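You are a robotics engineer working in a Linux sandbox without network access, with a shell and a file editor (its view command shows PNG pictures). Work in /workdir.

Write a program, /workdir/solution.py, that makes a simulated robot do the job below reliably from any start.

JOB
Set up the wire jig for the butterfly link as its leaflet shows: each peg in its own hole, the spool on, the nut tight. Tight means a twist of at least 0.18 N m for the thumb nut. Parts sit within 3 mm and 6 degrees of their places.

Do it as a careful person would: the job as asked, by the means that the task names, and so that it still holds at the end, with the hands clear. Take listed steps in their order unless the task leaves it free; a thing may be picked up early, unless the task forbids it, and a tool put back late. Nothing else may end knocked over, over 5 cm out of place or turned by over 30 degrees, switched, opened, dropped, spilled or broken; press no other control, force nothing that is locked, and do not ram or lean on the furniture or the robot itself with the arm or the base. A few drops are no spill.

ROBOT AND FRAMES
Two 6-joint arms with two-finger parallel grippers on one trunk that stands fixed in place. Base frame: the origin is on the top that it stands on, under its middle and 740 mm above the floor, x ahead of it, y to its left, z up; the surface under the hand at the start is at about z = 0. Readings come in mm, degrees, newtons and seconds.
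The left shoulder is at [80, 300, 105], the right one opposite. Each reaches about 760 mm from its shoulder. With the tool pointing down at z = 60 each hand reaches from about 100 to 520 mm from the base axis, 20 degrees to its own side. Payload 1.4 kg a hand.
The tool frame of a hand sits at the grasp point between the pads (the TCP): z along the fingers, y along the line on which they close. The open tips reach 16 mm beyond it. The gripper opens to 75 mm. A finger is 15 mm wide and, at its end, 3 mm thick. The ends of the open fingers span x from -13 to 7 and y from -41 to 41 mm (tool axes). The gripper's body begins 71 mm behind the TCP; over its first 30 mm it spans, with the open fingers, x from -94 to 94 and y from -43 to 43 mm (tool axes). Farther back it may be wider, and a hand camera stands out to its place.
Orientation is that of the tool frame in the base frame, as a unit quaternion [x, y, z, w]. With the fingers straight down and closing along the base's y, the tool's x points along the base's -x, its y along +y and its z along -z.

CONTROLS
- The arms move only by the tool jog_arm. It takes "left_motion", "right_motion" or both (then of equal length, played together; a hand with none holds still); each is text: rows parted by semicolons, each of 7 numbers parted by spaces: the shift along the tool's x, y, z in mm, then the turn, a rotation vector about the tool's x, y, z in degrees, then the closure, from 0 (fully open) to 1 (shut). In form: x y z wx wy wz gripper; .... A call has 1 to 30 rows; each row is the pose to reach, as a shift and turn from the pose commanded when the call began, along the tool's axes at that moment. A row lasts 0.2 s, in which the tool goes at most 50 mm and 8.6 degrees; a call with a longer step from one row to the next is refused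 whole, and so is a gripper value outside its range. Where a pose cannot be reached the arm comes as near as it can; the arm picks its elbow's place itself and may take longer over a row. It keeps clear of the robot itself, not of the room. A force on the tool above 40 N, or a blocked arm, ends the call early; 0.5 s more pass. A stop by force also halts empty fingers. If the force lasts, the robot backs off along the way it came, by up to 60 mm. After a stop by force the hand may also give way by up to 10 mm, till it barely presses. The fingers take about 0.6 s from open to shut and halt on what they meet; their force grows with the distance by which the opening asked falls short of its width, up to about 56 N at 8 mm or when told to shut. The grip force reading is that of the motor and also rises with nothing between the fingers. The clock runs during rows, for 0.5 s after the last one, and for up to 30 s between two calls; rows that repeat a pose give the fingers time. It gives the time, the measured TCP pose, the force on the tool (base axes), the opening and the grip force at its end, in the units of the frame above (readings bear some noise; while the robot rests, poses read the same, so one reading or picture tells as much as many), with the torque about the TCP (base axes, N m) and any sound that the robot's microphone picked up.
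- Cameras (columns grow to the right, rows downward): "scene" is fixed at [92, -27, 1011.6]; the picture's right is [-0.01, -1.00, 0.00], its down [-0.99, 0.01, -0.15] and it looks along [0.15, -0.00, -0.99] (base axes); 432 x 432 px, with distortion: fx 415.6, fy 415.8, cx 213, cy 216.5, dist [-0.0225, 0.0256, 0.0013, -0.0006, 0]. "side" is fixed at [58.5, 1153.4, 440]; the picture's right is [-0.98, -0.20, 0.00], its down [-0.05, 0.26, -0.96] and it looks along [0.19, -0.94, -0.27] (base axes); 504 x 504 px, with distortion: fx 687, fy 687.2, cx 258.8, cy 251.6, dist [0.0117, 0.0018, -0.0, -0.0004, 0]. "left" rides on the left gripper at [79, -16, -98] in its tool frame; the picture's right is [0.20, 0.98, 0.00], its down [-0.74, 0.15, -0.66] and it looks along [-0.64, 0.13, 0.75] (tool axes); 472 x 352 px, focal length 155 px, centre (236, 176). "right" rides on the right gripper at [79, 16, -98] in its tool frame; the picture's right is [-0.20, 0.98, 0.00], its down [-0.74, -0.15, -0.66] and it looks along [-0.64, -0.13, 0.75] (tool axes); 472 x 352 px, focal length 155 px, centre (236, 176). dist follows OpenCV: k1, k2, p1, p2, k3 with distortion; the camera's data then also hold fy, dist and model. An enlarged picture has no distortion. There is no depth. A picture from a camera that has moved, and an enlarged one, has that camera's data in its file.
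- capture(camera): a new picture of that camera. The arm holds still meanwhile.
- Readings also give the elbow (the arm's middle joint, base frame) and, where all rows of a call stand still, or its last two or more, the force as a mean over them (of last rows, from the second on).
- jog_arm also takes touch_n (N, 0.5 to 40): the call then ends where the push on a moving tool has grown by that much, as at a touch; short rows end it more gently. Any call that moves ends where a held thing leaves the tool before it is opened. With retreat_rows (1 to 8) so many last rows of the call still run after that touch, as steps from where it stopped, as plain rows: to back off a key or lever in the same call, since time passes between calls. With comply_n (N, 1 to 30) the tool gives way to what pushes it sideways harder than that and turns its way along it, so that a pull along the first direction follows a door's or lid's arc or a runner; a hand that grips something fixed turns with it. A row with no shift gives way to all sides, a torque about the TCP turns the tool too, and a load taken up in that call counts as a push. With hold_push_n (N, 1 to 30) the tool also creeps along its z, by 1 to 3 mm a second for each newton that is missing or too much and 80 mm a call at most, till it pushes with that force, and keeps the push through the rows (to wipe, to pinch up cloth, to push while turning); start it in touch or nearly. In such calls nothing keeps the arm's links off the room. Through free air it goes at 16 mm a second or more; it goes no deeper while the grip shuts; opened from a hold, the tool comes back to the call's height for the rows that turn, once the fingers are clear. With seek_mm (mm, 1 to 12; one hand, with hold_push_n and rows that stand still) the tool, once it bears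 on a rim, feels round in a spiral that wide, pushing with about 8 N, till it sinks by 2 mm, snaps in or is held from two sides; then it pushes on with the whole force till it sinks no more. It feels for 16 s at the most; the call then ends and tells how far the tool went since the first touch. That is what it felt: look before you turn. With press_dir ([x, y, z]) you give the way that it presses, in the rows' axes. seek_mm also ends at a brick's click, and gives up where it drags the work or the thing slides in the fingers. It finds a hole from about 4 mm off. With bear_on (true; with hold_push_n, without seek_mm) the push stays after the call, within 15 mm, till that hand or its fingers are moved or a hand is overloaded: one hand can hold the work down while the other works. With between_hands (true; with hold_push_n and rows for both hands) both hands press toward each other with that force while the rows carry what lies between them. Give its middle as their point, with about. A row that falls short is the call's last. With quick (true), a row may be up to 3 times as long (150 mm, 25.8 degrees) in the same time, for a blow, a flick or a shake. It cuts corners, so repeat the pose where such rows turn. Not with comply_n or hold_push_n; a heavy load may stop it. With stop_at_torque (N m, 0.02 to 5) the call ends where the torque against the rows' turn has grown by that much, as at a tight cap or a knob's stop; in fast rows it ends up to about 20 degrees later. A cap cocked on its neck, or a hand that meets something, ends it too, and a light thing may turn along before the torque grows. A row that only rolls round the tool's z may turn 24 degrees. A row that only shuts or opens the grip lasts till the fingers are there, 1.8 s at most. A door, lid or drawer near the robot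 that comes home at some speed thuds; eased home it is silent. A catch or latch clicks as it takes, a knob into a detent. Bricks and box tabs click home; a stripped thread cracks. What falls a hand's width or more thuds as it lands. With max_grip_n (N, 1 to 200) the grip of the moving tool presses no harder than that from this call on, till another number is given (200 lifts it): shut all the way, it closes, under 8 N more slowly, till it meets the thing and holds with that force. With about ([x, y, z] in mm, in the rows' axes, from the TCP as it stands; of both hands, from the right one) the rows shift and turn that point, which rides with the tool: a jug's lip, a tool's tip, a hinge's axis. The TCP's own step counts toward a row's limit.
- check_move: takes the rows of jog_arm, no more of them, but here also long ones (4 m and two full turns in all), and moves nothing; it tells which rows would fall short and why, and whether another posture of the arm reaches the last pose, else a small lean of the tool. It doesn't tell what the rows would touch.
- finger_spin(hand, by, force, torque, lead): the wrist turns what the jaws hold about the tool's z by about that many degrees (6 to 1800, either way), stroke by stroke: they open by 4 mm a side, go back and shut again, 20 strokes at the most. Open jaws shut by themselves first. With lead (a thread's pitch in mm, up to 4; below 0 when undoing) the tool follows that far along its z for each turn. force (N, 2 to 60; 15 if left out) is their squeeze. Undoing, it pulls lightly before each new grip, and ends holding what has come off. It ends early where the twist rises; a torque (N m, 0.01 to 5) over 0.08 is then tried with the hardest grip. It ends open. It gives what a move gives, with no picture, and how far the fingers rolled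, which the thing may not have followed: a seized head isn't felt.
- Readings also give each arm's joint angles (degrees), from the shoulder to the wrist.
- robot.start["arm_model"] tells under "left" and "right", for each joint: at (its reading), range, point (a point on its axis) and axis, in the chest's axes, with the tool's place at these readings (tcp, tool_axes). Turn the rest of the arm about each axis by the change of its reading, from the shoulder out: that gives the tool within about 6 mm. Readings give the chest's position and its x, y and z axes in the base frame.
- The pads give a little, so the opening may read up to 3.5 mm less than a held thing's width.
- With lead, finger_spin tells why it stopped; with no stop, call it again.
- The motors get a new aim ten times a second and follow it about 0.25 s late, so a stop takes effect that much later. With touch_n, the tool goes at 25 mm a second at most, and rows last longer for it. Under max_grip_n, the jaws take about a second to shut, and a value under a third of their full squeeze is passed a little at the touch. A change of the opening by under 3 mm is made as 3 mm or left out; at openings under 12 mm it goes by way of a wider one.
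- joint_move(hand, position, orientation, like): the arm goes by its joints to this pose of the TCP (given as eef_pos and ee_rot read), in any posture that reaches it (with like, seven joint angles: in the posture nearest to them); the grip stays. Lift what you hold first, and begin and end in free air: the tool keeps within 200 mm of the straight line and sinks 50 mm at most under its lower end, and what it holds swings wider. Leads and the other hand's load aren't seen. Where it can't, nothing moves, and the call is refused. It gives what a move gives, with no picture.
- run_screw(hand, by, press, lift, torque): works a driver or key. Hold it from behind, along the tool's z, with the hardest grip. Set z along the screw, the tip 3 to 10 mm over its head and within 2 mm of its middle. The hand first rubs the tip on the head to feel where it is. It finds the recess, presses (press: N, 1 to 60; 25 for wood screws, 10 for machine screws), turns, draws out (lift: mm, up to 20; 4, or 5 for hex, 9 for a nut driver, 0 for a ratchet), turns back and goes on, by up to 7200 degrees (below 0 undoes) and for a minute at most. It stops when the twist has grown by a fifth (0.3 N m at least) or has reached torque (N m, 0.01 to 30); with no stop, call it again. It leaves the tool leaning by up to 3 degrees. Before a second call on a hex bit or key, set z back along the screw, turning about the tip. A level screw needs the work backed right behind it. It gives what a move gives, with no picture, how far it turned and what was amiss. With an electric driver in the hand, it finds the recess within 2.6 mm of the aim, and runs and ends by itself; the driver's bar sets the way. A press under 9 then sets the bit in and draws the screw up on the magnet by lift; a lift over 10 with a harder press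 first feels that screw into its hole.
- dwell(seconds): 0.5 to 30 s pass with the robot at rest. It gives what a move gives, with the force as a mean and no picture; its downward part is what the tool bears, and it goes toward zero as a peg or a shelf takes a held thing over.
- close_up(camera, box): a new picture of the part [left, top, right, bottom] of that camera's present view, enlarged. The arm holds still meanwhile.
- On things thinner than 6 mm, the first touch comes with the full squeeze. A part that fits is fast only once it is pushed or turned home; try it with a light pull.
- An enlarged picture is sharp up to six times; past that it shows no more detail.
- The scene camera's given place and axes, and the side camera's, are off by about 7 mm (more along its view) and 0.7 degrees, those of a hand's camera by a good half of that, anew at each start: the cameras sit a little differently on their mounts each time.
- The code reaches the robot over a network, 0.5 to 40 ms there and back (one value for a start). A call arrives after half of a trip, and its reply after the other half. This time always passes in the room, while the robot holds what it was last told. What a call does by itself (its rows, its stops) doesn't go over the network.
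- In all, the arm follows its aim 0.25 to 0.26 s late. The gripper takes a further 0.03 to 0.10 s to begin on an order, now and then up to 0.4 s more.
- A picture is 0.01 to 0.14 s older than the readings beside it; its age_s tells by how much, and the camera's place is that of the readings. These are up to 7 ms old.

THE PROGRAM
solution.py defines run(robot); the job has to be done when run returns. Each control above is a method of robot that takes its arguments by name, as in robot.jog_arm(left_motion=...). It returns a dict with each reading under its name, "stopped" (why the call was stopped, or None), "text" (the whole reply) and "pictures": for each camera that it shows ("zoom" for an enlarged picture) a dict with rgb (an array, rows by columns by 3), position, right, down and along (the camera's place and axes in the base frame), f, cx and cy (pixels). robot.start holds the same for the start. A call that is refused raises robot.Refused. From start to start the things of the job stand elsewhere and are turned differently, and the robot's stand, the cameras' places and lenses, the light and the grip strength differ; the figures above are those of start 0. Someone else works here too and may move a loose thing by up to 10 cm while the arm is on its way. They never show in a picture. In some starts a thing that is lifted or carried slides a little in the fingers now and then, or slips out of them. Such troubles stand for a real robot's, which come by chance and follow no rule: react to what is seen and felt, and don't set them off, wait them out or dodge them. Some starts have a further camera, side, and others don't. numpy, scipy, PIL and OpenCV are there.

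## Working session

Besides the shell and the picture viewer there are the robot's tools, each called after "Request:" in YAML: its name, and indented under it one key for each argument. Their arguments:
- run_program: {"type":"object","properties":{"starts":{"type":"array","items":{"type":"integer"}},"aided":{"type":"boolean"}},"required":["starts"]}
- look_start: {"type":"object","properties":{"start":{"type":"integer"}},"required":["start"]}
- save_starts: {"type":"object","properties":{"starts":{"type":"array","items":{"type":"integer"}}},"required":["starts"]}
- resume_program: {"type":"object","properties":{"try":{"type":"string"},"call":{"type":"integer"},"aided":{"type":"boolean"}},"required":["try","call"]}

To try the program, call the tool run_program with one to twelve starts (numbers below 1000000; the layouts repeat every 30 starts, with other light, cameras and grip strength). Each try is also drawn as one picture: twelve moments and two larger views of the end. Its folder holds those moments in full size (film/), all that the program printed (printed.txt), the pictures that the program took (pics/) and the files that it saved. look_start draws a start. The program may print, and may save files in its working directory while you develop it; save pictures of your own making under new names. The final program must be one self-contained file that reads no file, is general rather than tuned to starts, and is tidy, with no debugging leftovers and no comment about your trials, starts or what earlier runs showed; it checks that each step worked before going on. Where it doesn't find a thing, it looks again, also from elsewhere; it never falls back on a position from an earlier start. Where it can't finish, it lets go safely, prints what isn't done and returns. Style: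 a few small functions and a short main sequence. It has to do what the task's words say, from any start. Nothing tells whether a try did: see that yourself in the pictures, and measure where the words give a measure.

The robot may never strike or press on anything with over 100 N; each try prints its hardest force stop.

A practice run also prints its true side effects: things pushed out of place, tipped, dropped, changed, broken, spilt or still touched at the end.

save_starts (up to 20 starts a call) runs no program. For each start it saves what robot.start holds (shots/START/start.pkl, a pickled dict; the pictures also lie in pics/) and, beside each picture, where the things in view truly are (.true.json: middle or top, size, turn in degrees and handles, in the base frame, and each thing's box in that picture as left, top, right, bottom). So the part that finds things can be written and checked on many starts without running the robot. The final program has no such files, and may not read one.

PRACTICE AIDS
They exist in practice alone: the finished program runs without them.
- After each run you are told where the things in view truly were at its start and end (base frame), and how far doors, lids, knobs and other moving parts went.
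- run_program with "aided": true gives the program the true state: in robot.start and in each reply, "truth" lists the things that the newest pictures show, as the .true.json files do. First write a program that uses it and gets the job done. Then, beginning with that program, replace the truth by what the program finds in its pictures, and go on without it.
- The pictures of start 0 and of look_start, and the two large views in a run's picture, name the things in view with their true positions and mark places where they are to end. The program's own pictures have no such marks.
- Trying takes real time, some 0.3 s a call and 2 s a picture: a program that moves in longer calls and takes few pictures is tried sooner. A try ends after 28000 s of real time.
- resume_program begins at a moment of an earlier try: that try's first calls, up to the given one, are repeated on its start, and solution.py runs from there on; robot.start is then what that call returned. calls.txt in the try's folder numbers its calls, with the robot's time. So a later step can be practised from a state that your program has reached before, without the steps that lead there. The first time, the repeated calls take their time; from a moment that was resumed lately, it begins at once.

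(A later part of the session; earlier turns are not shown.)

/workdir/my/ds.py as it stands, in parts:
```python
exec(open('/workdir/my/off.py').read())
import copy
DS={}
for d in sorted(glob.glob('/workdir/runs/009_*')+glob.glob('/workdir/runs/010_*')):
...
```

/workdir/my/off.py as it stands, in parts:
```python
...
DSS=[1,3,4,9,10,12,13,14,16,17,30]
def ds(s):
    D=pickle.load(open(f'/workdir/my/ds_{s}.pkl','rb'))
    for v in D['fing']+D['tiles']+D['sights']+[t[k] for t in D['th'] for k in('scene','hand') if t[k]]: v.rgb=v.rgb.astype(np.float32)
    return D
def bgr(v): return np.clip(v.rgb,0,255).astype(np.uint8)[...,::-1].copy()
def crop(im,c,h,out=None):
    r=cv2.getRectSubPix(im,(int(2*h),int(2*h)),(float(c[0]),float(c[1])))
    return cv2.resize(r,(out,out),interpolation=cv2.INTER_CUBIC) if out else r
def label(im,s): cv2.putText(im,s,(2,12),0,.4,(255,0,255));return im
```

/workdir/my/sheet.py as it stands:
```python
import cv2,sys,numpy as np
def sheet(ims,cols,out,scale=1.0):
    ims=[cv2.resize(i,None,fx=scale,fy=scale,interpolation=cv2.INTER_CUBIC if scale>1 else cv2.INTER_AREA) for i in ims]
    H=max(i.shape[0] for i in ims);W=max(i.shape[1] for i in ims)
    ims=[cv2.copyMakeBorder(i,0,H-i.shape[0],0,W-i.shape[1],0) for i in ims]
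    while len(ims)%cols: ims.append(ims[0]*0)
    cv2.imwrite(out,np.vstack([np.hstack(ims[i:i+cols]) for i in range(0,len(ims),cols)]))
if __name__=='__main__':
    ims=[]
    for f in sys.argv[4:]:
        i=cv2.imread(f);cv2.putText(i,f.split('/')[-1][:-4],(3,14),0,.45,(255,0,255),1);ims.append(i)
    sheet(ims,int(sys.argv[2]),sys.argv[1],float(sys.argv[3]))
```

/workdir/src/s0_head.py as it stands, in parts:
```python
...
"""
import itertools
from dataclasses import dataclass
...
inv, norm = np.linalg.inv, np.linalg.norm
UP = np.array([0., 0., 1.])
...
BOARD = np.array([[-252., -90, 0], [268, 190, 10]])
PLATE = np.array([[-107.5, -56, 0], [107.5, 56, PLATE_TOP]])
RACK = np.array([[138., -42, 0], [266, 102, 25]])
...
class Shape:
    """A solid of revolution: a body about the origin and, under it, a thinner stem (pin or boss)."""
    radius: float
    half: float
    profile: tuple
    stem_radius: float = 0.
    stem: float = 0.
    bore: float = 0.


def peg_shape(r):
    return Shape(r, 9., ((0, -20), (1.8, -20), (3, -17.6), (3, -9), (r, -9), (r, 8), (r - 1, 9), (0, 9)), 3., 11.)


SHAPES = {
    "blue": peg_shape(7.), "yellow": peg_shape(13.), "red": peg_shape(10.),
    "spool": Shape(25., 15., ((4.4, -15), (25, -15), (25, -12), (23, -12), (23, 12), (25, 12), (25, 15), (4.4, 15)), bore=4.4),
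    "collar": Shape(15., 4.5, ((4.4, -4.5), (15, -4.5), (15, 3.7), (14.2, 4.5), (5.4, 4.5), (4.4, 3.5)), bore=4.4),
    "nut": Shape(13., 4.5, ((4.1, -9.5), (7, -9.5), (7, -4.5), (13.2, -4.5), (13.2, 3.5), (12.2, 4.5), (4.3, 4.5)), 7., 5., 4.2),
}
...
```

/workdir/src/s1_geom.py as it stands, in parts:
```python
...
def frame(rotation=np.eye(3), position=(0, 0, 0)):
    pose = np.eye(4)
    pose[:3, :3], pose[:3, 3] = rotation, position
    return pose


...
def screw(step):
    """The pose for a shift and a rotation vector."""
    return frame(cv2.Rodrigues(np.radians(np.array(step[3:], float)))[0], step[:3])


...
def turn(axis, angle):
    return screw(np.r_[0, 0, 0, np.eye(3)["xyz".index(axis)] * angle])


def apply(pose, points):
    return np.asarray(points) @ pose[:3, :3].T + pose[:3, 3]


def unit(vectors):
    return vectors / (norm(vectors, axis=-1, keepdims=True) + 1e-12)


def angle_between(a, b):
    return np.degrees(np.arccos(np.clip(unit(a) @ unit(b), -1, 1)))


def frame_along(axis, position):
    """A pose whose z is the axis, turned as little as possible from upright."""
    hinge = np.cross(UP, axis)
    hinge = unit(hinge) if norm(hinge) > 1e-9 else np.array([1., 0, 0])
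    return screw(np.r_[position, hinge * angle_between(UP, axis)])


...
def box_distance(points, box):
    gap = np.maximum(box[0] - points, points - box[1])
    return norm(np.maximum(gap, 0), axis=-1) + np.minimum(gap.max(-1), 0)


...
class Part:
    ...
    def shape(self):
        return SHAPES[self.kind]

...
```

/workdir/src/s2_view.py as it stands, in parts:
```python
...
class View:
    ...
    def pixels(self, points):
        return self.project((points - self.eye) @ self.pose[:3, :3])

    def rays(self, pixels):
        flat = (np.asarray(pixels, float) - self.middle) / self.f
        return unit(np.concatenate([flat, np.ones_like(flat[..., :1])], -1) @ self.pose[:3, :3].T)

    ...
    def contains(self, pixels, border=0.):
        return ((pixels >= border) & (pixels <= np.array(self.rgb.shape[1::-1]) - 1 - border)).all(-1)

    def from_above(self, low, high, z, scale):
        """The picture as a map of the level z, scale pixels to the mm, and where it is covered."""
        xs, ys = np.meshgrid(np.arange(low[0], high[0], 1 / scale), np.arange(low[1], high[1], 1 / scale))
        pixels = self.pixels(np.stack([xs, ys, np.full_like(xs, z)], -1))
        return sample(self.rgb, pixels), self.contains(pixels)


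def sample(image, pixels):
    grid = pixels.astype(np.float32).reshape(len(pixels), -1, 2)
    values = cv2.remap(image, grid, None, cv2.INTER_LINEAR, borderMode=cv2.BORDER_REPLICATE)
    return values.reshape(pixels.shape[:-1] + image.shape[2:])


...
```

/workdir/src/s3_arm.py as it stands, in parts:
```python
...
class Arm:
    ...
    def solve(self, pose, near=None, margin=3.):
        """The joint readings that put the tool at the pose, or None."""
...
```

View /workdir/my/a.png

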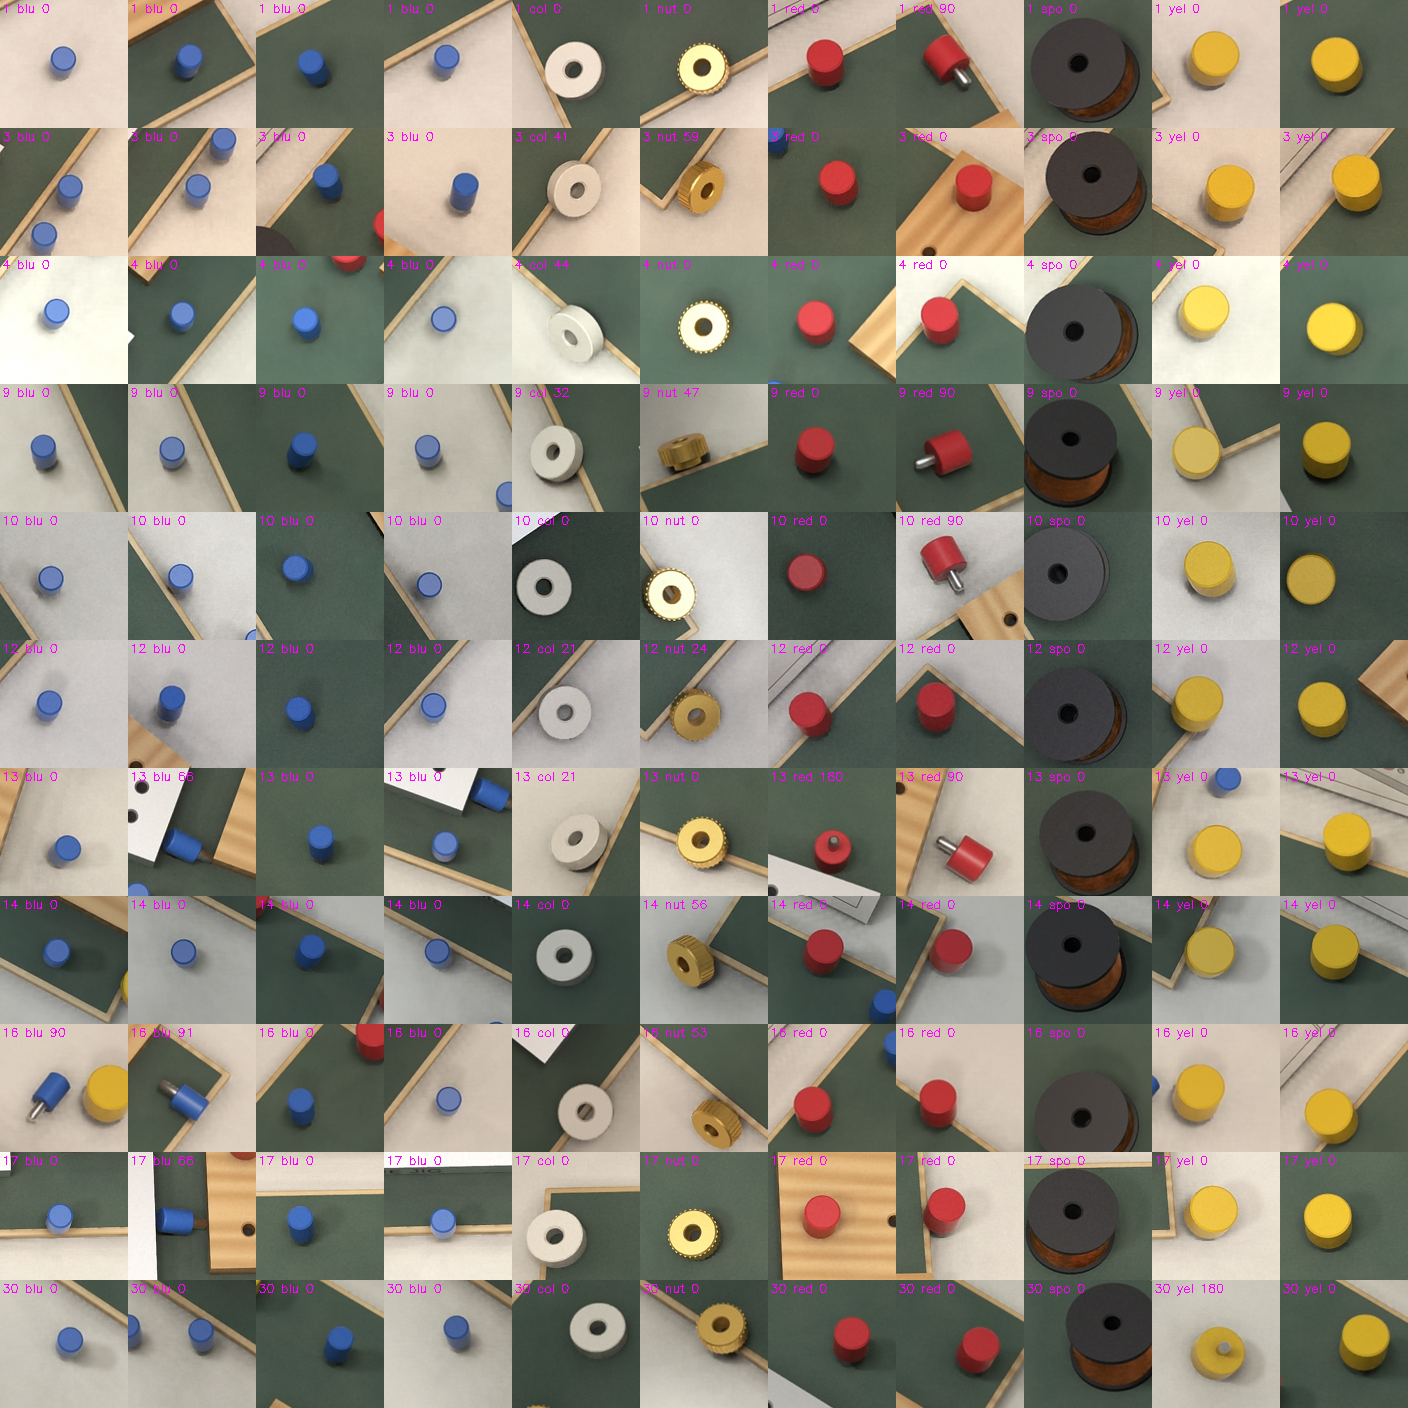

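```bash
cd /workdir && cat > my/t.py <<'E'
exec(open('/workdir/my/off.py').read())
for s in DSS:
    D=ds(s);out=[]
    v=D['tiles'][3]
    def hsv(v,X):
        c=np.median(sample(v.rgb,v.pixels(np.array(X,float))),0);h=cv2.cvtColor((c/255).astype(np.float32)[None,None],cv2.COLOR_RGB2HSV)[0,0];return f"{h[0]:3.0f} {h[1]:.2f} {h[2]:.2f}"
    print(s,'board',hsv(v,[[x,75,10] for x in range(-60,60,10)]),'| rack',hsv(D['tiles'][5],[[x,55,25] for x in range(150,250,5)]),'| table',hsv(D['tiles'][2],[[x,-130,0] for x in range(-60,60,10)]),'| edge',hsv(D['tiles'][2],[[x,-88,10] for x in range(-60,60,10)]))
    for k in('blue','red','yellow','nut'):
        o=[]
        for t in D['th']:
            for v in(t['scene'],t['hand']):
                if v is None or t['kind']!=k: continue
                r=25*v.f/norm(v.eye-t['X']);im=crop(bgr(v),v.pixels(t['X']),r);h=cv2.cvtColor(im.astype(np.float32)/255,cv2.COLOR_BGR2HSV).reshape(-1,3)
                c={'blue':220,'red':357,'yellow':47,'nut':42}[k];d=(h[:,0]-c+180)%360-180;m=(abs(d)<18)&(h[:,1]>(.3 if k=='blue' else .55))
                if m.sum()>20:o.append([np.median(d[m])+c,np.median(h[m,1])])
        o=np.array(o);out.append(f"{k} {o[:,0].min():.0f}-{o[:,0].max():.0f} s{o[:,1].min():.2f}")
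    print('     ',out)
E
python3 my/t.py
```

```text
1 board  97 0.16 0.37 | rack  31 0.50 0.82 | table  30 0.14 0.94 | edge  34 0.37 0.85
      ['blue 219-224 s0.42', 'red 359-361 s0.72', 'yellow 43-44 s0.75', 'nut 36-37 s0.63']
3 board  79 0.20 0.37 | rack  30 0.54 0.84 | table  32 0.18 0.97 | edge  33 0.42 0.88
      ['blue 219-223 s0.43', 'red 361-361 s0.71', 'yellow 42-43 s0.79', 'nut 36-37 s0.64']
4 board 132 0.17 0.39 | rack  36 0.43 0.94 | table  54 0.07 0.91 | edge  39 0.31 0.84
      ['blue 218-221 s0.38', 'red 359-359 s0.64', 'yellow 49-50 s0.61', 'nut 39-43 s0.61']
9 board 115 0.17 0.32 | rack  34 0.46 0.71 | table  49 0.08 0.81 | edge  39 0.36 0.71
      ['blue 217-222 s0.38', 'red 359-360 s0.69', 'yellow 42-47 s0.56', 'nut 36-39 s0.63']
10 board 144 0.19 0.27 | rack  33 0.40 0.77 | table  42 0.05 0.69 | edge  35 0.30 0.64
      ['blue 220-223 s0.39', 'red 358-359 s0.57', 'yellow 45-46 s0.64', 'nut 35-38 s0.65']
12 board 150 0.15 0.34 | rack  31 0.44 0.70 | table   8 0.03 0.79 | edge  34 0.29 0.70
      ['blue 220-223 s0.49', 'red 357-359 s0.64', 'yellow 45-46 s0.70', 'nut 38-39 s0.57']
13 board 109 0.17 0.37 | rack  33 0.47 0.79 | table  37 0.12 0.87 | edge  36 0.36 0.78
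      ['blue 218-220 s0.50', 'red 360-360 s0.66', 'yellow 45-46 s0.71', 'nut 37-39 s0.59']
14 board 146 0.19 0.31 | rack  34 0.42 0.64 | table  80 0.03 0.74 | edge  37 0.31 0.58
      ['blue 219-222 s0.46', 'red 357-357 s0.69', 'yellow 47-48 s0.62', 'nut 39-41 s0.58']
16 board 101 0.17 0.32 | rack  32 0.49 0.79 | table  32 0.14 0.79 | edge  33 0.39 0.70
      ['blue 219-224 s0.36', 'red 360-360 s0.70', 'yellow 44-45 s0.77', 'nut 36-36 s0.64']
17 board 105 0.15 0.40 | rack  33 0.47 0.85 | table  36 0.11 0.94 | edge  35 0.35 0.84
      ['blue 218-221 s0.47', 'red 359-361 s0.66', 'yellow 45-46 s0.70', 'nut 42-42 s0.62']
30 board 127 0.16 0.34 | rack  34 0.47 0.71 | table  45 0.09 0.73 | edge  35 0.35 0.62
      ['blue 218-221 s0.52', 'red 359-359 s0.69', 'yellow 41-47 s0.73', 'nut 37-41 s0.59']
```

```bash
cd /workdir && cat > src/s2b_parts.py <<'E'
# ---------------------------------------------------------------- seeing the parts

def ramp(values, zero, one):
    return np.clip((values - zero) / (one - zero), 0, 1)


def tint(rgb, kind):
    """How much each pixel has the colour of that kind of part, from 0 to 1."""
    hue, saturation, value = cv2.split(cv2.cvtColor(rgb / 255, cv2.COLOR_RGB2HSV))

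    def near(middle, width, least):
        return ramp(np.abs((hue - middle + 180) % 360 - 180), width + 4, width) * ramp(saturation, least - .12, least)

    if kind == "collar":
        return ramp(saturation, .36, .26) * ramp(value, .25, .45)
    if kind == "spool":
        return np.maximum(ramp(value, .6, .45) * (1 - near(125, 55, .15)), near(24, 10, .65))
    if kind == "nut":
        return np.maximum(near(48, 14, .56), ramp(value, .95, 1) * near(52, 14, .1))
    return near(*{"blue": (222, 18, .33), "red": (358, 10, .52), "yellow": (50, 10, .52)}[kind])


@functools.lru_cache(maxsize=None)
def own_outline(shape, polar, distance):
    """Visible edges (points, directions, weights) of a shape seen from a place in its x-z plane."""
    eye = distance * np.array([np.sin(np.radians(polar)) + 1e-6, 0, np.cos(np.radians(polar))])
    corners = np.array(shape.profile, float)
    sides = np.roll(corners, -1, 0) - corners
    normals, edges = unit(sides[:, ::-1] * [1, -1]), []
    for i, (r, z) in enumerate(corners):
        angles = np.linspace(0, 2 * np.pi, int(2 * np.pi * r), endpoint=False)
        cos, sin = np.cos(angles), np.sin(angles)
        before, after = (out * (eye[0] * cos - r) + up * (eye[2] - z) > 0 for out, up in normals[[i - 1, i]])
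        crease = .6 if normals[i - 1] @ normals[i] < .5 else .15
        edges.append(np.c_[r * cos, r * sin, z + 0 * cos, -sin, cos, 0 * cos, (before ^ after) + crease * (before & after)])
        out, up = normals[i]
        if out > .1 and abs(r - up * (eye[2] - z) / out) < eye[0]:
            cos = (r - up * (eye[2] - z) / out) / eye[0]
            line = corners[i] + np.arange(.5, norm(sides[i]))[:, None] * unit(sides[i])
            for sin in np.sqrt(1 - cos ** 2) * np.array([-1, 1]):
                plane = np.array([[cos, sin, 0], [0, 0, 1]])
                edges.append(np.c_[line @ plane, np.tile([*unit(sides[i]) @ plane, 1], (len(line), 1))])
    edges = np.vstack(edges)
    sight = edges[:, None, :3] + unit(eye - edges[:, :3])[:, None] * np.arange(1, 45, 1.5)[:, None]
    off_axis = np.hypot(sight[..., 0], sight[..., 1])
    outside = corners[:np.argmax(corners[:, 1]) + 1]
    blocked = (off_axis > shape.bore + 1.2 * (shape.bore > 0)) & (off_axis < np.interp(sight[..., 2], *outside.T[::-1], 0, 0) - .2)
    edges = edges[(edges[:, 6] > 0) & ~blocked.any(1)]
    return edges[:, :3], edges[:, 3:6], edges[:, 6]


def outline(part, view):
    """The part's visible edges: their places, pixels, normals in the picture and weights."""
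    eye = apply(inv(part.pose), view.eye)
    points, directions, weights = own_outline(part.shape, round(angle_between(UP, eye)), 1.2 ** round(np.log(norm(eye)) / np.log(1.2)))
    pose = part.pose @ turn("z", np.degrees(np.arctan2(eye[1], eye[0])))
    points = apply(pose, points)
    pixels = view.pixels(points)
    along = unit(view.pixels(points + .1 * directions @ pose[:3, :3].T) - pixels)
    return points, pixels, along[:, ::-1] * [1, -1], weights


def directions(step, max_tilt):
    """Evenly spread axes, up to a tilt from upright."""
    tilts = np.radians(np.arange(0, max_tilt + 1, step))
    return np.array([[np.sin(tilt) * np.cos(angle), np.sin(tilt) * np.sin(angle), np.cos(tilt)] for tilt in tilts
                     for angle in np.linspace(0, 2 * np.pi, max(1, round(360 / step * np.sin(tilt))), endpoint=False)])


def evidence(view, kind, blur):
    """For each pixel, the direction of its edge (as a doubled angle) and whether it has the part's colour."""
    image = cv2.GaussianBlur(np.log(view.rgb + 25), (0, 0), .7)
    image += image - image.mean(2, keepdims=True)
    slope = cv2.Sobel(image, -1, 1, 0) + 1j * cv2.Sobel(image, -1, 0, 1)
    field = (slope ** 2).sum(2) / ((np.abs(slope) ** 2).sum(2) + .25 ** 2)
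    edges = cv2.GaussianBlur(np.dstack([field.real, field.imag]), (0, 0), blur)
    return np.dstack([edges, tint(view.rgb, kind)]).astype(np.float32)


def template(part, view, reach):
    """What the evidence looks like about a part that lies in the middle of the view."""
    points, pixels, normals, weights = outline(part, view)
    pixels = np.round(pixels - view.middle + reach).astype(np.int32)
    doubled, length = (normals[:, 0] + 1j * normals[:, 1]) ** 2 * weights, 7 * part.shape.radius + 4 * part.shape.half
    image = np.zeros((2 * reach + 1, 2 * reach + 1, 3), np.float32)
    np.add.at(image, (pixels[:, 1], pixels[:, 0], slice(0, 2)), np.c_[doubled.real, doubled.imag] / length)
    body = np.zeros(image.shape[:2], np.float32)
    pin = ((points - part.centre) @ part.axis < -part.shape.half - .1) & (part.shape.bore == 0)
    cv2.fillConvexPoly(body, cv2.convexHull(pixels[~pin]), 1)
    around = cv2.dilate(body, np.ones((5, 5))) - body
    image[..., 2] = .5 * body / body.sum() - .3 * (part.shape.bore == 0) * around / around.sum()
    return image, .25 * weights.sum() / length


def match(view, kind, centre, radius, axes, scale, blur=1.):
    """Try the part with each axis at each place about the centre; gives the peaks as parts, the best first."""
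    size = SHAPES[kind].size + 3
    view, reach = view.facing(centre, radius + size, scale), int(size * scale)
    field, scores = evidence(view, kind, blur), []
    for axis in axes:
        image, cost = template(Part(kind, frame_along(axis, centre)), view, reach)
        scores.append(cv2.matchTemplate(field, image, cv2.TM_CCORR) - cost)
    return np.array(scores), lambda row, col: view.rays([col + reach, row + reach])


def resting(cell, kind, axis, eye, ray):
    """The part, slid along a line of sight till it touches what lies under it."""
    rim = SHAPES[kind].surface() @ frame_along(axis, eye)[:3, :3].T
    heights = np.arange(60., 0, -.5)
    centres = eye + ray * ((heights - eye[2]) / ray[2])[:, None]
    points = centres[:, None] + rim
    gaps = np.min([points[..., 2]] + [box_distance(points, box + [[2, 2, 0], [-2, -2, 0]]) for box in (BOARD, PLATE, RACK)], axis=(0, 2))
    return Part(kind, frame_along(axis, centres[np.argmax(gaps < .25)]))


def edge_offsets(view, pixels, normals, reach):
    """How far along its normal the nearest clear edge lies from each pixel, and how clear it is."""
    steps = np.arange(-np.ceil(reach) - 1, np.ceil(reach) + 1.1, .5)
    lines = sample(view.smooth, pixels[:, None] + normals[:, None] * steps[:, None])
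    slope = np.gradient(lines, .5, axis=1)
    strength = norm(2 * slope - slope.mean(2, keepdims=True), axis=2) / (lines.mean((1, 2))[:, None] + 25)
    strength = ndimage.gaussian_filter1d(strength, 1.2, axis=1)
    left, middle, right = strength[:, :-2], strength[:, 1:-1], strength[:, 2:]
    merit = (middle >= left) * (middle > right) * np.sqrt(middle) * np.exp(-(steps[1:-1] / reach) ** 2)
    best = np.arange(len(pixels)), merit.argmax(1)
    left, middle, right = left[best], middle[best], right[best]
    offsets = steps[1:-1][best[1]] + .25 * (right - left) / np.maximum(2 * middle - left - right, 1e-9)
    clear = (merit[best] > 0) * view.shows(pixels) * middle ** 2 / (middle ** 2 + .035 ** 2)
    return offsets * (clear > 0), clear


def refine(part, views, spread, slips):
    """Fit the part's pose to the edges in the views.

    The spread (mm, degrees) tells how far the pose may be off, a slip (mm) how far each view may be.
    """
    prior = 1 / np.r_[spread, np.repeat(slips, 2)] ** 2
    total, part = np.zeros(len(prior)), Part(part.kind, part.pose.copy())
    for reach in (2.5, 2., 1.5, 1., 1., .7, .7, .5):
        matrix, vector, support = np.diag(prior), -prior * total, []
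        for i, view in enumerate(views):
            points, pixels, normals, weights = outline(part, view)
            scale, own = view.f / ((part.centre - view.eye) @ view.pose[:3, 2]), slice(6 + 2 * i, 8 + 2 * i)
            offsets, clear = edge_offsets(view, pixels + total[own] * scale, normals, max(reach * scale, 1.5))
            pull = np.stack([((view.pixels(points + .01 * way) - pixels) * normals).sum(1) for way in np.eye(3)], 1) * 100
            slope = np.zeros((len(points), len(prior)))
            slope[:, :3], slope[:, 3:6], slope[:, own] = pull, np.radians(np.cross(points - part.centre, pull)), normals * scale
            agree = clear / (1 + (offsets / max(.35 * reach * scale, .6)) ** 2) ** 2
            trust = weights ** 2 * agree / (1 + .15 * scale) ** 2
            matrix, vector = matrix + slope.T @ (slope * trust[:, None]), vector + slope.T @ (trust * offsets)
            seen = weights * view.shows(pixels)
            support.append((seen * (agree - .25)).sum() / (7 * part.shape.radius + 4 * part.shape.half))
        step = np.linalg.solve(matrix, vector)
        total += step
        part.pose = screw(np.r_[part.centre + step[:3], step[3:6]]) @ frame(part.pose[:3, :3])
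    part.score = np.mean(support)
    return part


E
python3 - <<'E'
p='/workdir/src/s0_head.py';s=open(p).read()
s=s.replace("import itertools","import functools\nimport itertools")
s=s.replace('''    bore: float = 0.

''','''    bore: float = 0.

    @property
    def size(self):
        return norm(self.profile, axis=1).max()

    def surface(self):
        angles = np.radians(np.arange(0, 360, 15))
        return np.vstack([np.c_[r * np.cos(angles), r * np.sin(angles), z + 0 * angles] for r, z in self.profile])

''')
s=s.replace('''"spool": Shape(25., 15., ((4.4, -15), (25, -15), (25, -12), (23, -12), (23, 12), (25, 12), (25, 15), (4.4, 15)), bore=4.4),
    "collar": Shape(15., 4.5, ((4.4, -4.5), (15, -4.5), (15, 3.7), (14.2, 4.5), (5.4, 4.5), (4.4, 3.5)), bore=4.4),''','''"spool": Shape(25., 15., ((4.4, -15), (25, -15), (25, -12), (23, -12), (23, 12), (25, 12), (25, 15), (4.4, 15)), bore=4.4),
    "collar": Shape(15., 4.5, ((4.4, -4.5), (15, -4.5), (15, 3.7), (14.2, 4.5), (5.4, 4.5), (4.4, 3.5)), bore=4.4),''')
open(p,'w').write(s)
p='/workdir/src/s2_view.py';s=open(p).read()
s=s.replace('''    def from_above(self''','''    def shows(self, pixels):
        return self.contains(pixels, 3)

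    @functools.cached_property
    def smooth(self):
        return cv2.GaussianBlur(self.rgb, (0, 0), .9)

    def facing(self, centre, radius, scale):
        """The view turned straight at the centre and cut to the radius, scale pixels to the mm."""
        view, half = copy.copy(self), int(radius * scale)
        view.pose, view.f = frame_along(centre - self.eye, self.eye), scale * norm(centre - self.eye)
        view.middle = np.array([half, half], float)
        grid = np.stack(np.meshgrid(*[np.arange(2 * half + 1)] * 2), -1)
        view.rgb = sample(cv2.GaussianBlur(self.rgb, (0, 0), .35 * self.f / view.f), self.pixels(self.eye + 100 * view.rays(grid)))
        return view

    def from_above(self''')
open(p,'w').write(s)
p='/workdir/src/s0_head.py';s=open(p).read()
s=s.replace("import functools","import copy\nimport functools");open(p,'w').write(s)
E
cat > my/t.py <<'E'
exec(open('/workdir/my/off.py').read())
def draw(v,p,out=128,rad=30,txt=''):
    c=v.pixels(p.centre);r=rad*v.f/norm(v.eye-p.centre);im=crop(bgr(v),c,r,out);k=out/int(2*r)
    pts,px,n,w=outline(p,v)
    for u,ww in zip(px,w):
        if ww>.2: cv2.circle(im,tuple(np.round(((u-c)*k+out/2-.5)*16).astype(int)),4,(0,255,0) if ww>.9 else (255,0,255),-1,cv2.LINE_AA,4)
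    return label(im,txt)
ims=[];t0=time.time()
for s in DSS:
    D=ds(s)
    for t in sorted(D['th'],key=lambda t:t['kind']):
        v=t['scene'];k=t['kind'];axes=directions(15,180 if SHAPES[k].stem else 90)
        sc,ray=match(v,k,t['X'],16,axes,2.)
        best=sc.reshape(len(sc),-1).max(1);i=best.argmax();r,c=np.unravel_index(sc[i].argmax(),sc[i].shape)
        p=resting(None,k,axes[i],v.eye,ray(r,c));q=refine(p,[v],[3,3,1,15,15,15],[.01])
        ims.append(draw(v,q,txt=f"{t['tilt']}>{angle_between(UP,p.axis):.0f}>{angle_between(UP,q.axis):.0f} {best[i]:.2f} {q.score:.2f}"))
print(time.time()-t0)
sheet(ims,11,'/workdir/my/a.png')
E
python3 my/t.py
```

```text
73.02000331878662
```

View /workdir/my/a.png

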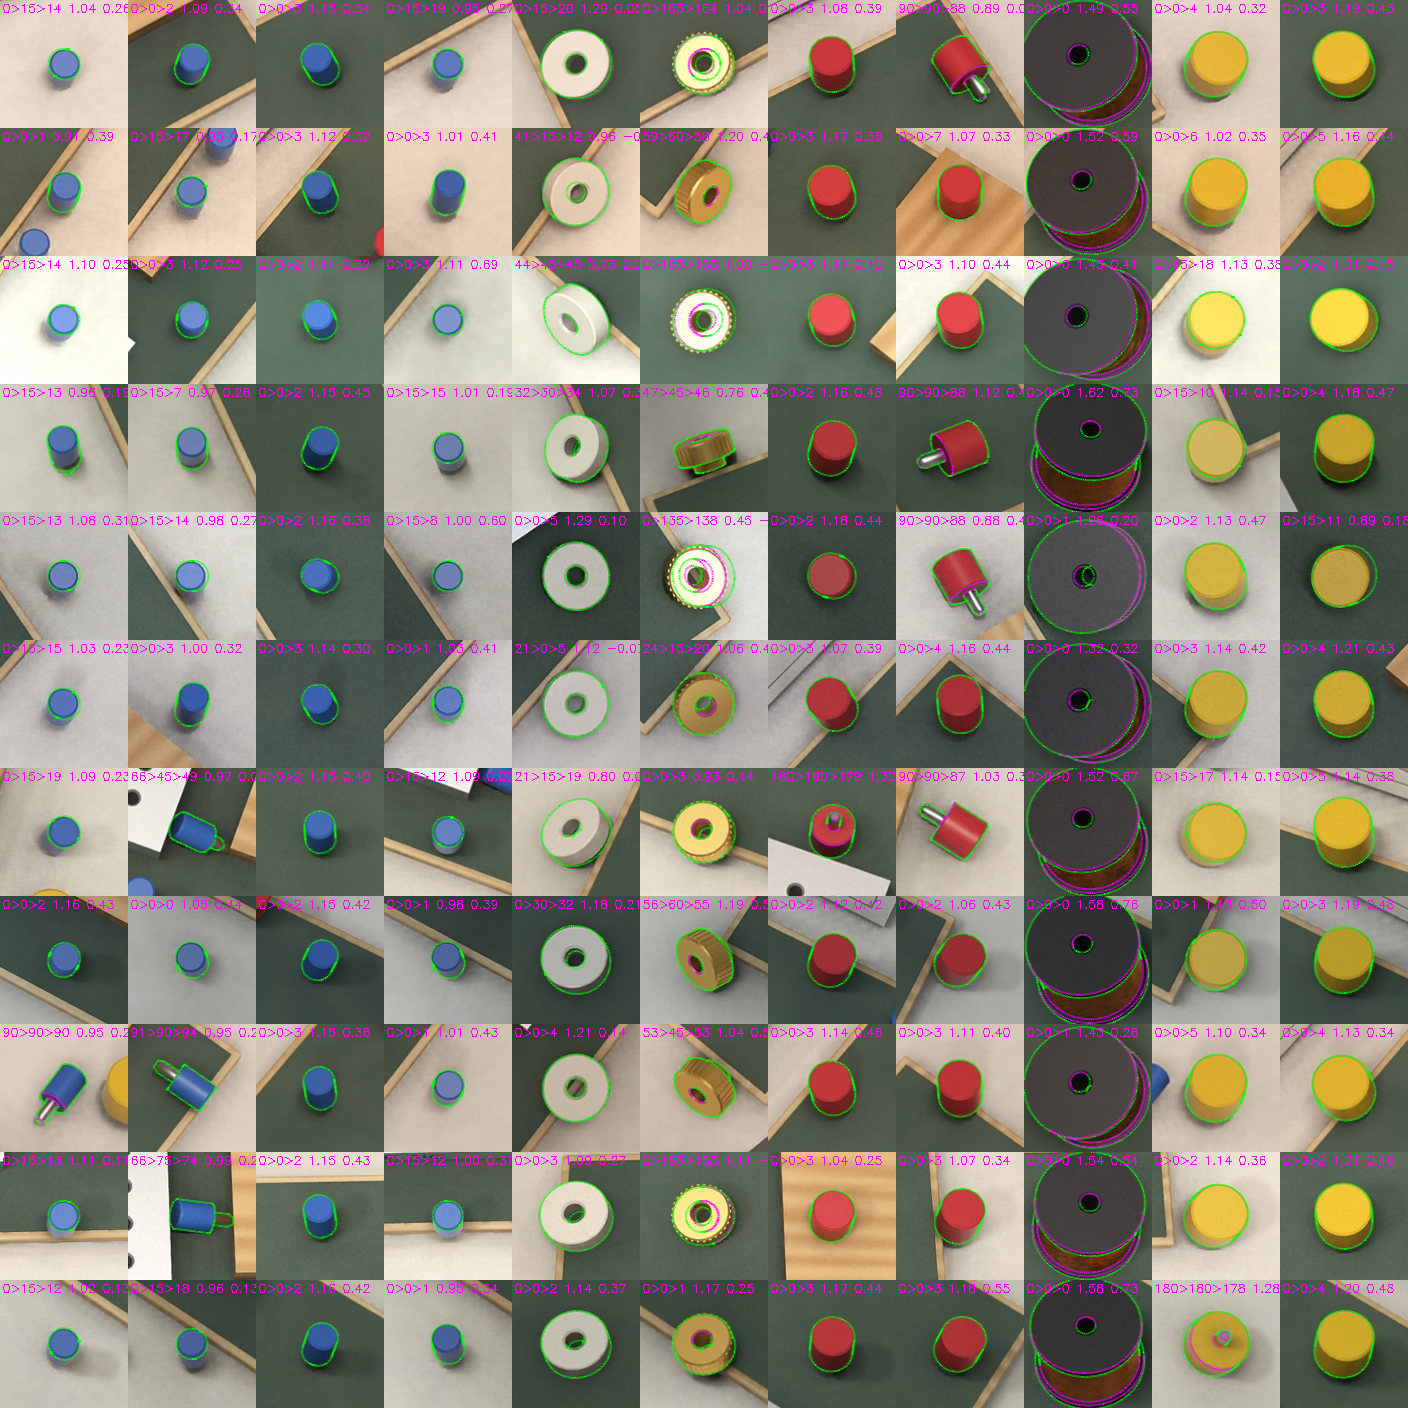

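```bash
cd /workdir && cat >> my/off.py <<'E'
def draw(v,p,out=128,rad=30,txt='',least=.2):
    c=v.pixels(p.centre);r=rad*v.f/((p.centre-v.eye)@v.pose[:3,2]);im=crop(bgr(v),c,r,out);k=out/int(2*r)
    pts,px,n,w=outline(p,v);w=w*v.shows(px)
    for u,ww in zip(px,w):
        if ww>least: cv2.circle(im,tuple(np.round(((u-c)*k+out/2-.5)*16).astype(int)),4,(0,255,0) if ww>.9 else (255,0,255),-1,cv2.LINE_AA,4)
    return label(im,txt)
E
cat >> src/s2b_parts.py <<'E'
def nearest_to_rays(guess, views, rays, slips):
    matrix, vector = np.eye(3) / 8 ** 2, guess / 8 ** 2
    for view, ray, slip in zip(views, rays, slips):
        across = (np.eye(3) - np.outer(ray, ray)) / (slip + .3) ** 2
        matrix, vector = matrix + across, vector + across @ view.eye
    return np.linalg.solve(matrix, vector)


def locate(guess, views, slips, radius, axes=None):
    """The pose near the guess that best explains the views. Lying flat is taken to be likelier than leaning."""
    axes = directions(15, 180 if guess.shape.stem else 90) if axes is None else axes
    matches = [match(view, guess.kind, guess.centre, radius, axes, 2.) for view in views]
    merits = np.mean([scores.max((1, 2)) for scores, _ in matches], axis=0) + .08 * (axes[:, 2] > .99) + .03 * (axes[:, 2] < -.99)
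    found = []
    for i in np.argsort(-merits)[:4]:
        rays = [ray(*np.unravel_index(scores[i].argmax(), scores[i].shape)) for scores, ray in matches]
        part = Part(guess.kind, frame_along(axes[i], nearest_to_rays(guess.centre, views, rays, slips)))
        found.append(refine(part, views, np.repeat([5, 6], 3), slips))
        found[-1].score += merits[i]
    return max(found, key=lambda part: part.score)


E
cat > my/t.py <<'E'
exec(open('/workdir/my/off.py').read())
ims=[];t0=time.time();R=[]
for s in DSS:
    D=ds(s)
    for t in sorted(D['th'],key=lambda t:t['kind']):
        if not t['hand']: continue
        v=t['scene'];k=t['kind'];axes=directions(20,180 if SHAPES[k].stem else 90)
        sc,ray=match(v,k,t['X'],16,axes,1.5)
        i,r,c=np.unravel_index(sc.argmax(),sc.shape)
        p=resting(None,k,axes[i],v.eye,ray(r,c));q=locate(p,[t['hand'],v],[.01,3],10)
        R.append((k,s,t['tilt'],t['hand'],v,q))
        print(s,k,t['tilt'],round(angle_between(UP,q.axis)),q.centre-p.centre,q.centre-t['X'],round(q.score,2))
print(time.time()-t0)
R.sort(key=lambda r:r[0])
for r in R:
    for v in r[3:5]: v.__dict__.pop('smooth',None);v.rgb=v.rgb.astype(np.uint8);v.arm=None
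pickle.dump(R,open('/tmp/R.pkl','wb'))
sheet([draw(h,q,260,q.shape.size+3,f"{s} {tl}>{angle_between(UP,q.axis):.0f} {q.score:.2f}",.1) for k,s,tl,h,v,q in R if k in('collar','nut','spool')],6,'/workdir/my/a.png')
E
python3 my/t.py
```

```text
1 nut 0 5 [-0.52 -1.77 -3.51] [-1.89 -4.35 -2.51] 1.2
1 red 90 88 [ 4.11  0.55 -5.27] [-0.92  6.33 -3.77] 1.03
1 spool 0 1 [-2.74 -3.66 -6.09] [-5.04 -6.25 -6.09] 1.43
3 collar 41 42 [-0.11  1.73 -2.93] [ 0.42  1.84 -1.93] 1.34
3 nut 59 57 [-2.38  1.38 -3.11] [-0.91  3.52 -0.61] 1.32
4 blue 0 3 [-0.05 -2.35 -2.38] [-2.66  2.64  2.62] 1.57
4 nut 0 3 [-0.57  1.06 -1.6 ] [-2.24 -1.25 -0.1 ] 1.25
4 spool 0 1 [-2.17  1.51 -3.39] [-9.63 -2.01 -3.39] 1.55
9 blue 0 2 [ 1.41  0.34 -4.31] [ -0.37 -11.17   0.69] 1.26
9 collar 32 31 [-2.85 -1.68 -6.28] [ -2.83 -12.66  -4.28] 1.13
9 nut 47 46 [-1.07 -2.19 -0.99] [ -4.51 -13.13   0.01] 1.13
9 red 0 1 [ 0.38  0.13 -1.96] [ -0.83 -10.81   3.04] 1.73
9 red 90 88 [-1.09  0.74 -6.2 ] [-0.46 -6.39 -4.7 ] 1.58
9 yellow 0 1 [ 1.89  0.27 -3.87] [  0.23 -11.54   1.13] 1.39
10 blue 0 0 [-1.37  0.17 -4.09] [0.73 8.13 0.41] 1.52
10 collar 0 1 [ 0.25 -4.79 -4.73] [ 4.98 13.11 -5.23] 1.4
10 nut 0 2 [-4.78 -6.79 -6.49] [-2.7  10.33 -1.99] 1.07
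10 red 90 88 [ 3.57  0.75 -3.53] [16.71  2.73 -4.53] 1.09
12 blue 0 1 [ 0.71  0.71 -4.93] [-7.46  5.97  0.07] 1.55
12 collar 21 20 [ 4.75 -3.33  2.61] [-3.11 -1.49 -1.89] 1.03
12 nut 24 25 [-1.5  -6.59 -9.67] [-8.66 -7.29 -6.67] 1.01
12 red 0 1 [-3.42  2.37 -8.01] [-15.91   5.39  -3.01] 1.16
13 blue 66 70 [ 0.77 -0.14 -4.28] [-2.24 -9.96 -0.78] 1.11
13 collar 21 20 [-1.93 -0.3  -6.31] [ 2.36 -5.04 -5.81] 0.98
13 nut 0 3 [-1.79 -1.34 -1.16] [ 0.54 -7.03 -1.66] 1.21
13 red 180 179 [ 1.14  0.76 -3.15] [ 4.73 -8.46 -9.15] 1.76
13 red 90 90 [ 2.23 -0.21 -4.32] [ 11.34 -14.33  -2.82] 1.18
13 spool 0 1 [-1.51 -0.83 -4.33] [ 2.35 -7.11 -4.33] 1.5
14 collar 0 1 [-3.41 -1.71 -8.74] [-7.89 -4.17 -4.24] 1.33
14 nut 56 55 [-1.18 -6.9  -2.14] [ -5.76 -10.95   0.36] 1.22
16 blue 90 88 [  6.35  -4.02 -11.64] [ -0.71  -0.1  -10.14] 0.91
16 blue 91 90 [  4.27  -7.1  -10.19] [ -4.59 -10.06  -6.19] 0.67
17 blue 66 70 [ 0.69  0.51 -5.13] [-9.1  -3.29 -1.63] 1.19
17 collar 0 1 [ -2.46   3.22 -12.09] [-10.7  -11.65  -7.59] 1.04
17 red 0 1 [  2.12   1.09 -15.08] [-4.56 -2.    0.42] 1.13
17 spool 0 1 [ 2.7  -1.47 -4.48] [-6.36 -4.9  -4.48] 1.48
30 nut 0 1 [-1.88 -4.25 -5.4 ] [ 1.91  8.48 -1.4 ] 1.2
30 spool 0 1 [-0.58  0.12 -4.01] [ 8.63 11.08 -4.01] 1.83
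30 yellow 180 179 [ 2.37  0.88 -5.3 ] [  5.92  -1.5  -11.3 ] 1.41
48.50425624847412
```

View /workdir/my/a.png

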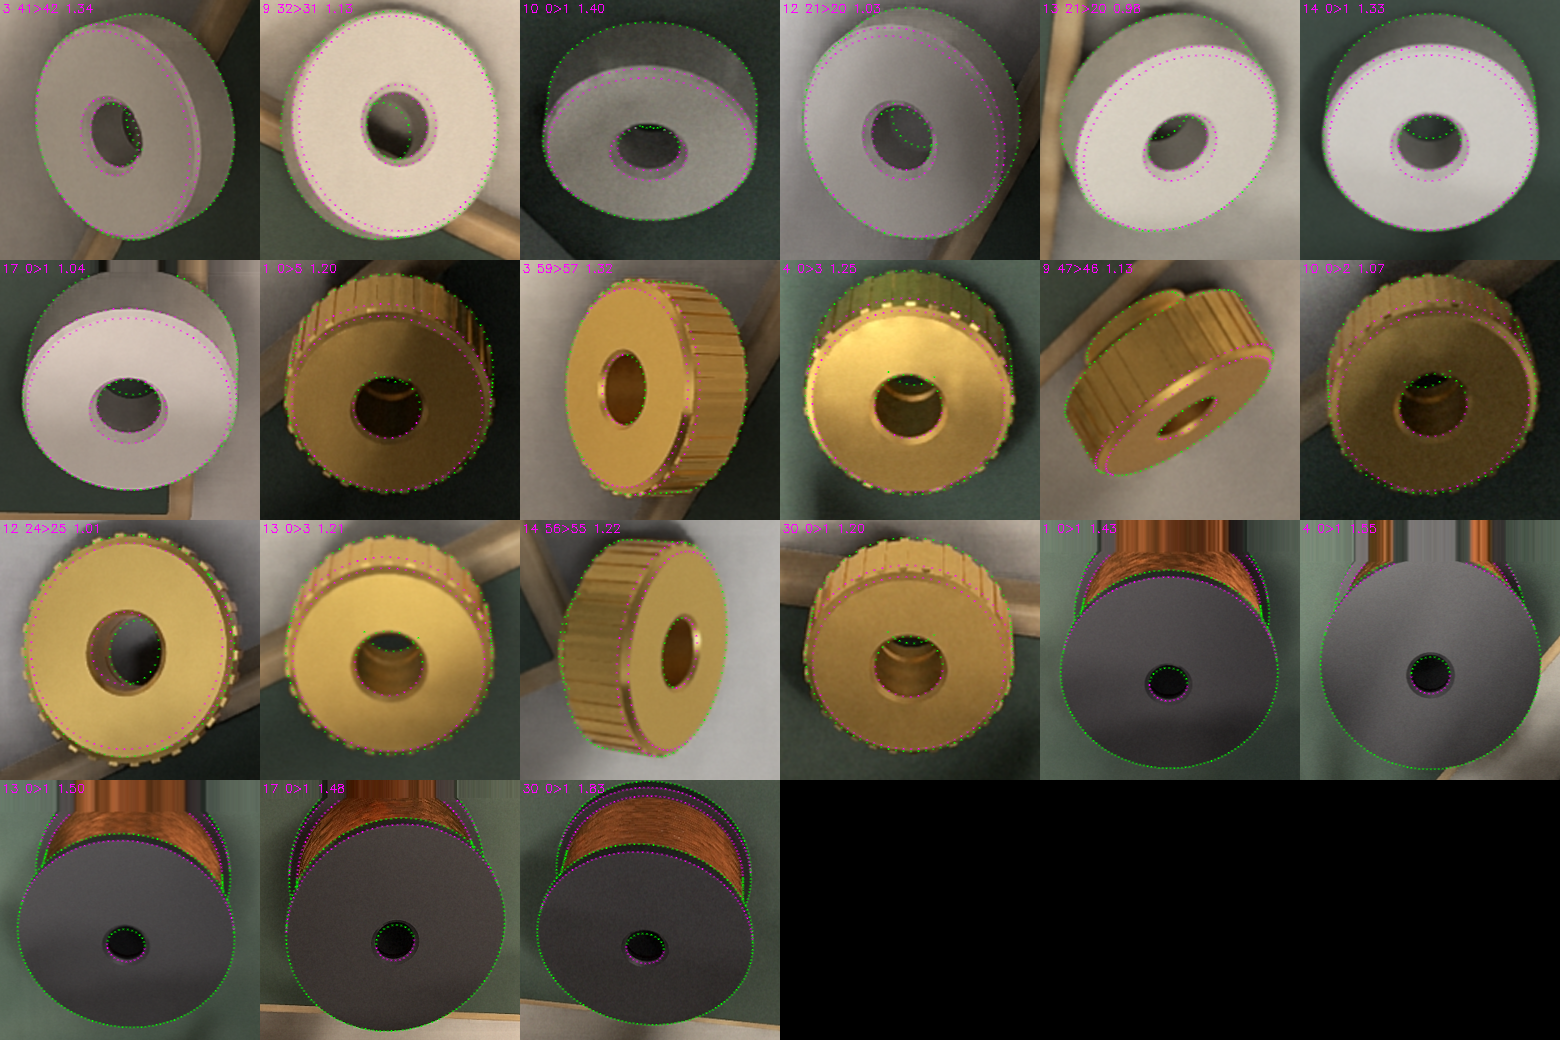

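```bash
cd /workdir && cat > my/t.py <<'E'
exec(open('/workdir/my/off.py').read())
ims=[]
for s in (30,14):
    D=ds(s);print([ (t['name'],t['centre'],t['size']) for t in D['start']['truth'] if 'jig' in t['name'] or 'spool' in t['name']])
    for v in D['sights'][:10:2]+D['sights'][1:2]:
        im=bgr(v);im=(255*(im/255.)**.7).astype(np.uint8)
        def dots(a,b,c):
            for u in v.pixels(np.linspace(a,b,30)): cv2.circle(im,tuple(np.clip(np.round(u*16),-1e5,1e5).astype(int)),8,c,-1,cv2.LINE_AA,4)
        for box,zs in((PLATE,(10,26)),(RACK,(10,25)),(BOARD,(0,10))):
            for z in zs:
                c=[[box[i,0],box[j,1],z] for i,j in((0,0),(0,1),(1,1),(1,0),(0,0))]
                for a,b in zip(c,c[1:]): dots(a,b,(0,0,255) if z==zs[1] else (255,255,0))
        ims.append(im)
sheet(ims,3,'/workdir/my/a.png',1.1)
E
python3 my/t.py
```

```text
[('copper wire spool', [446.0, 221.0, 25.0], [50.0, 50.0, 30.0]), ('wire jig', [300.0, 82.0, 46.0], [215.0, 112.0, 72.0])]
[('copper wire spool', [441.0, 278.0, 25.0], [50.0, 50.0, 30.0]), ('wire jig', [278.0, 99.0, 46.0], [215.0, 112.0, 72.0])]
```

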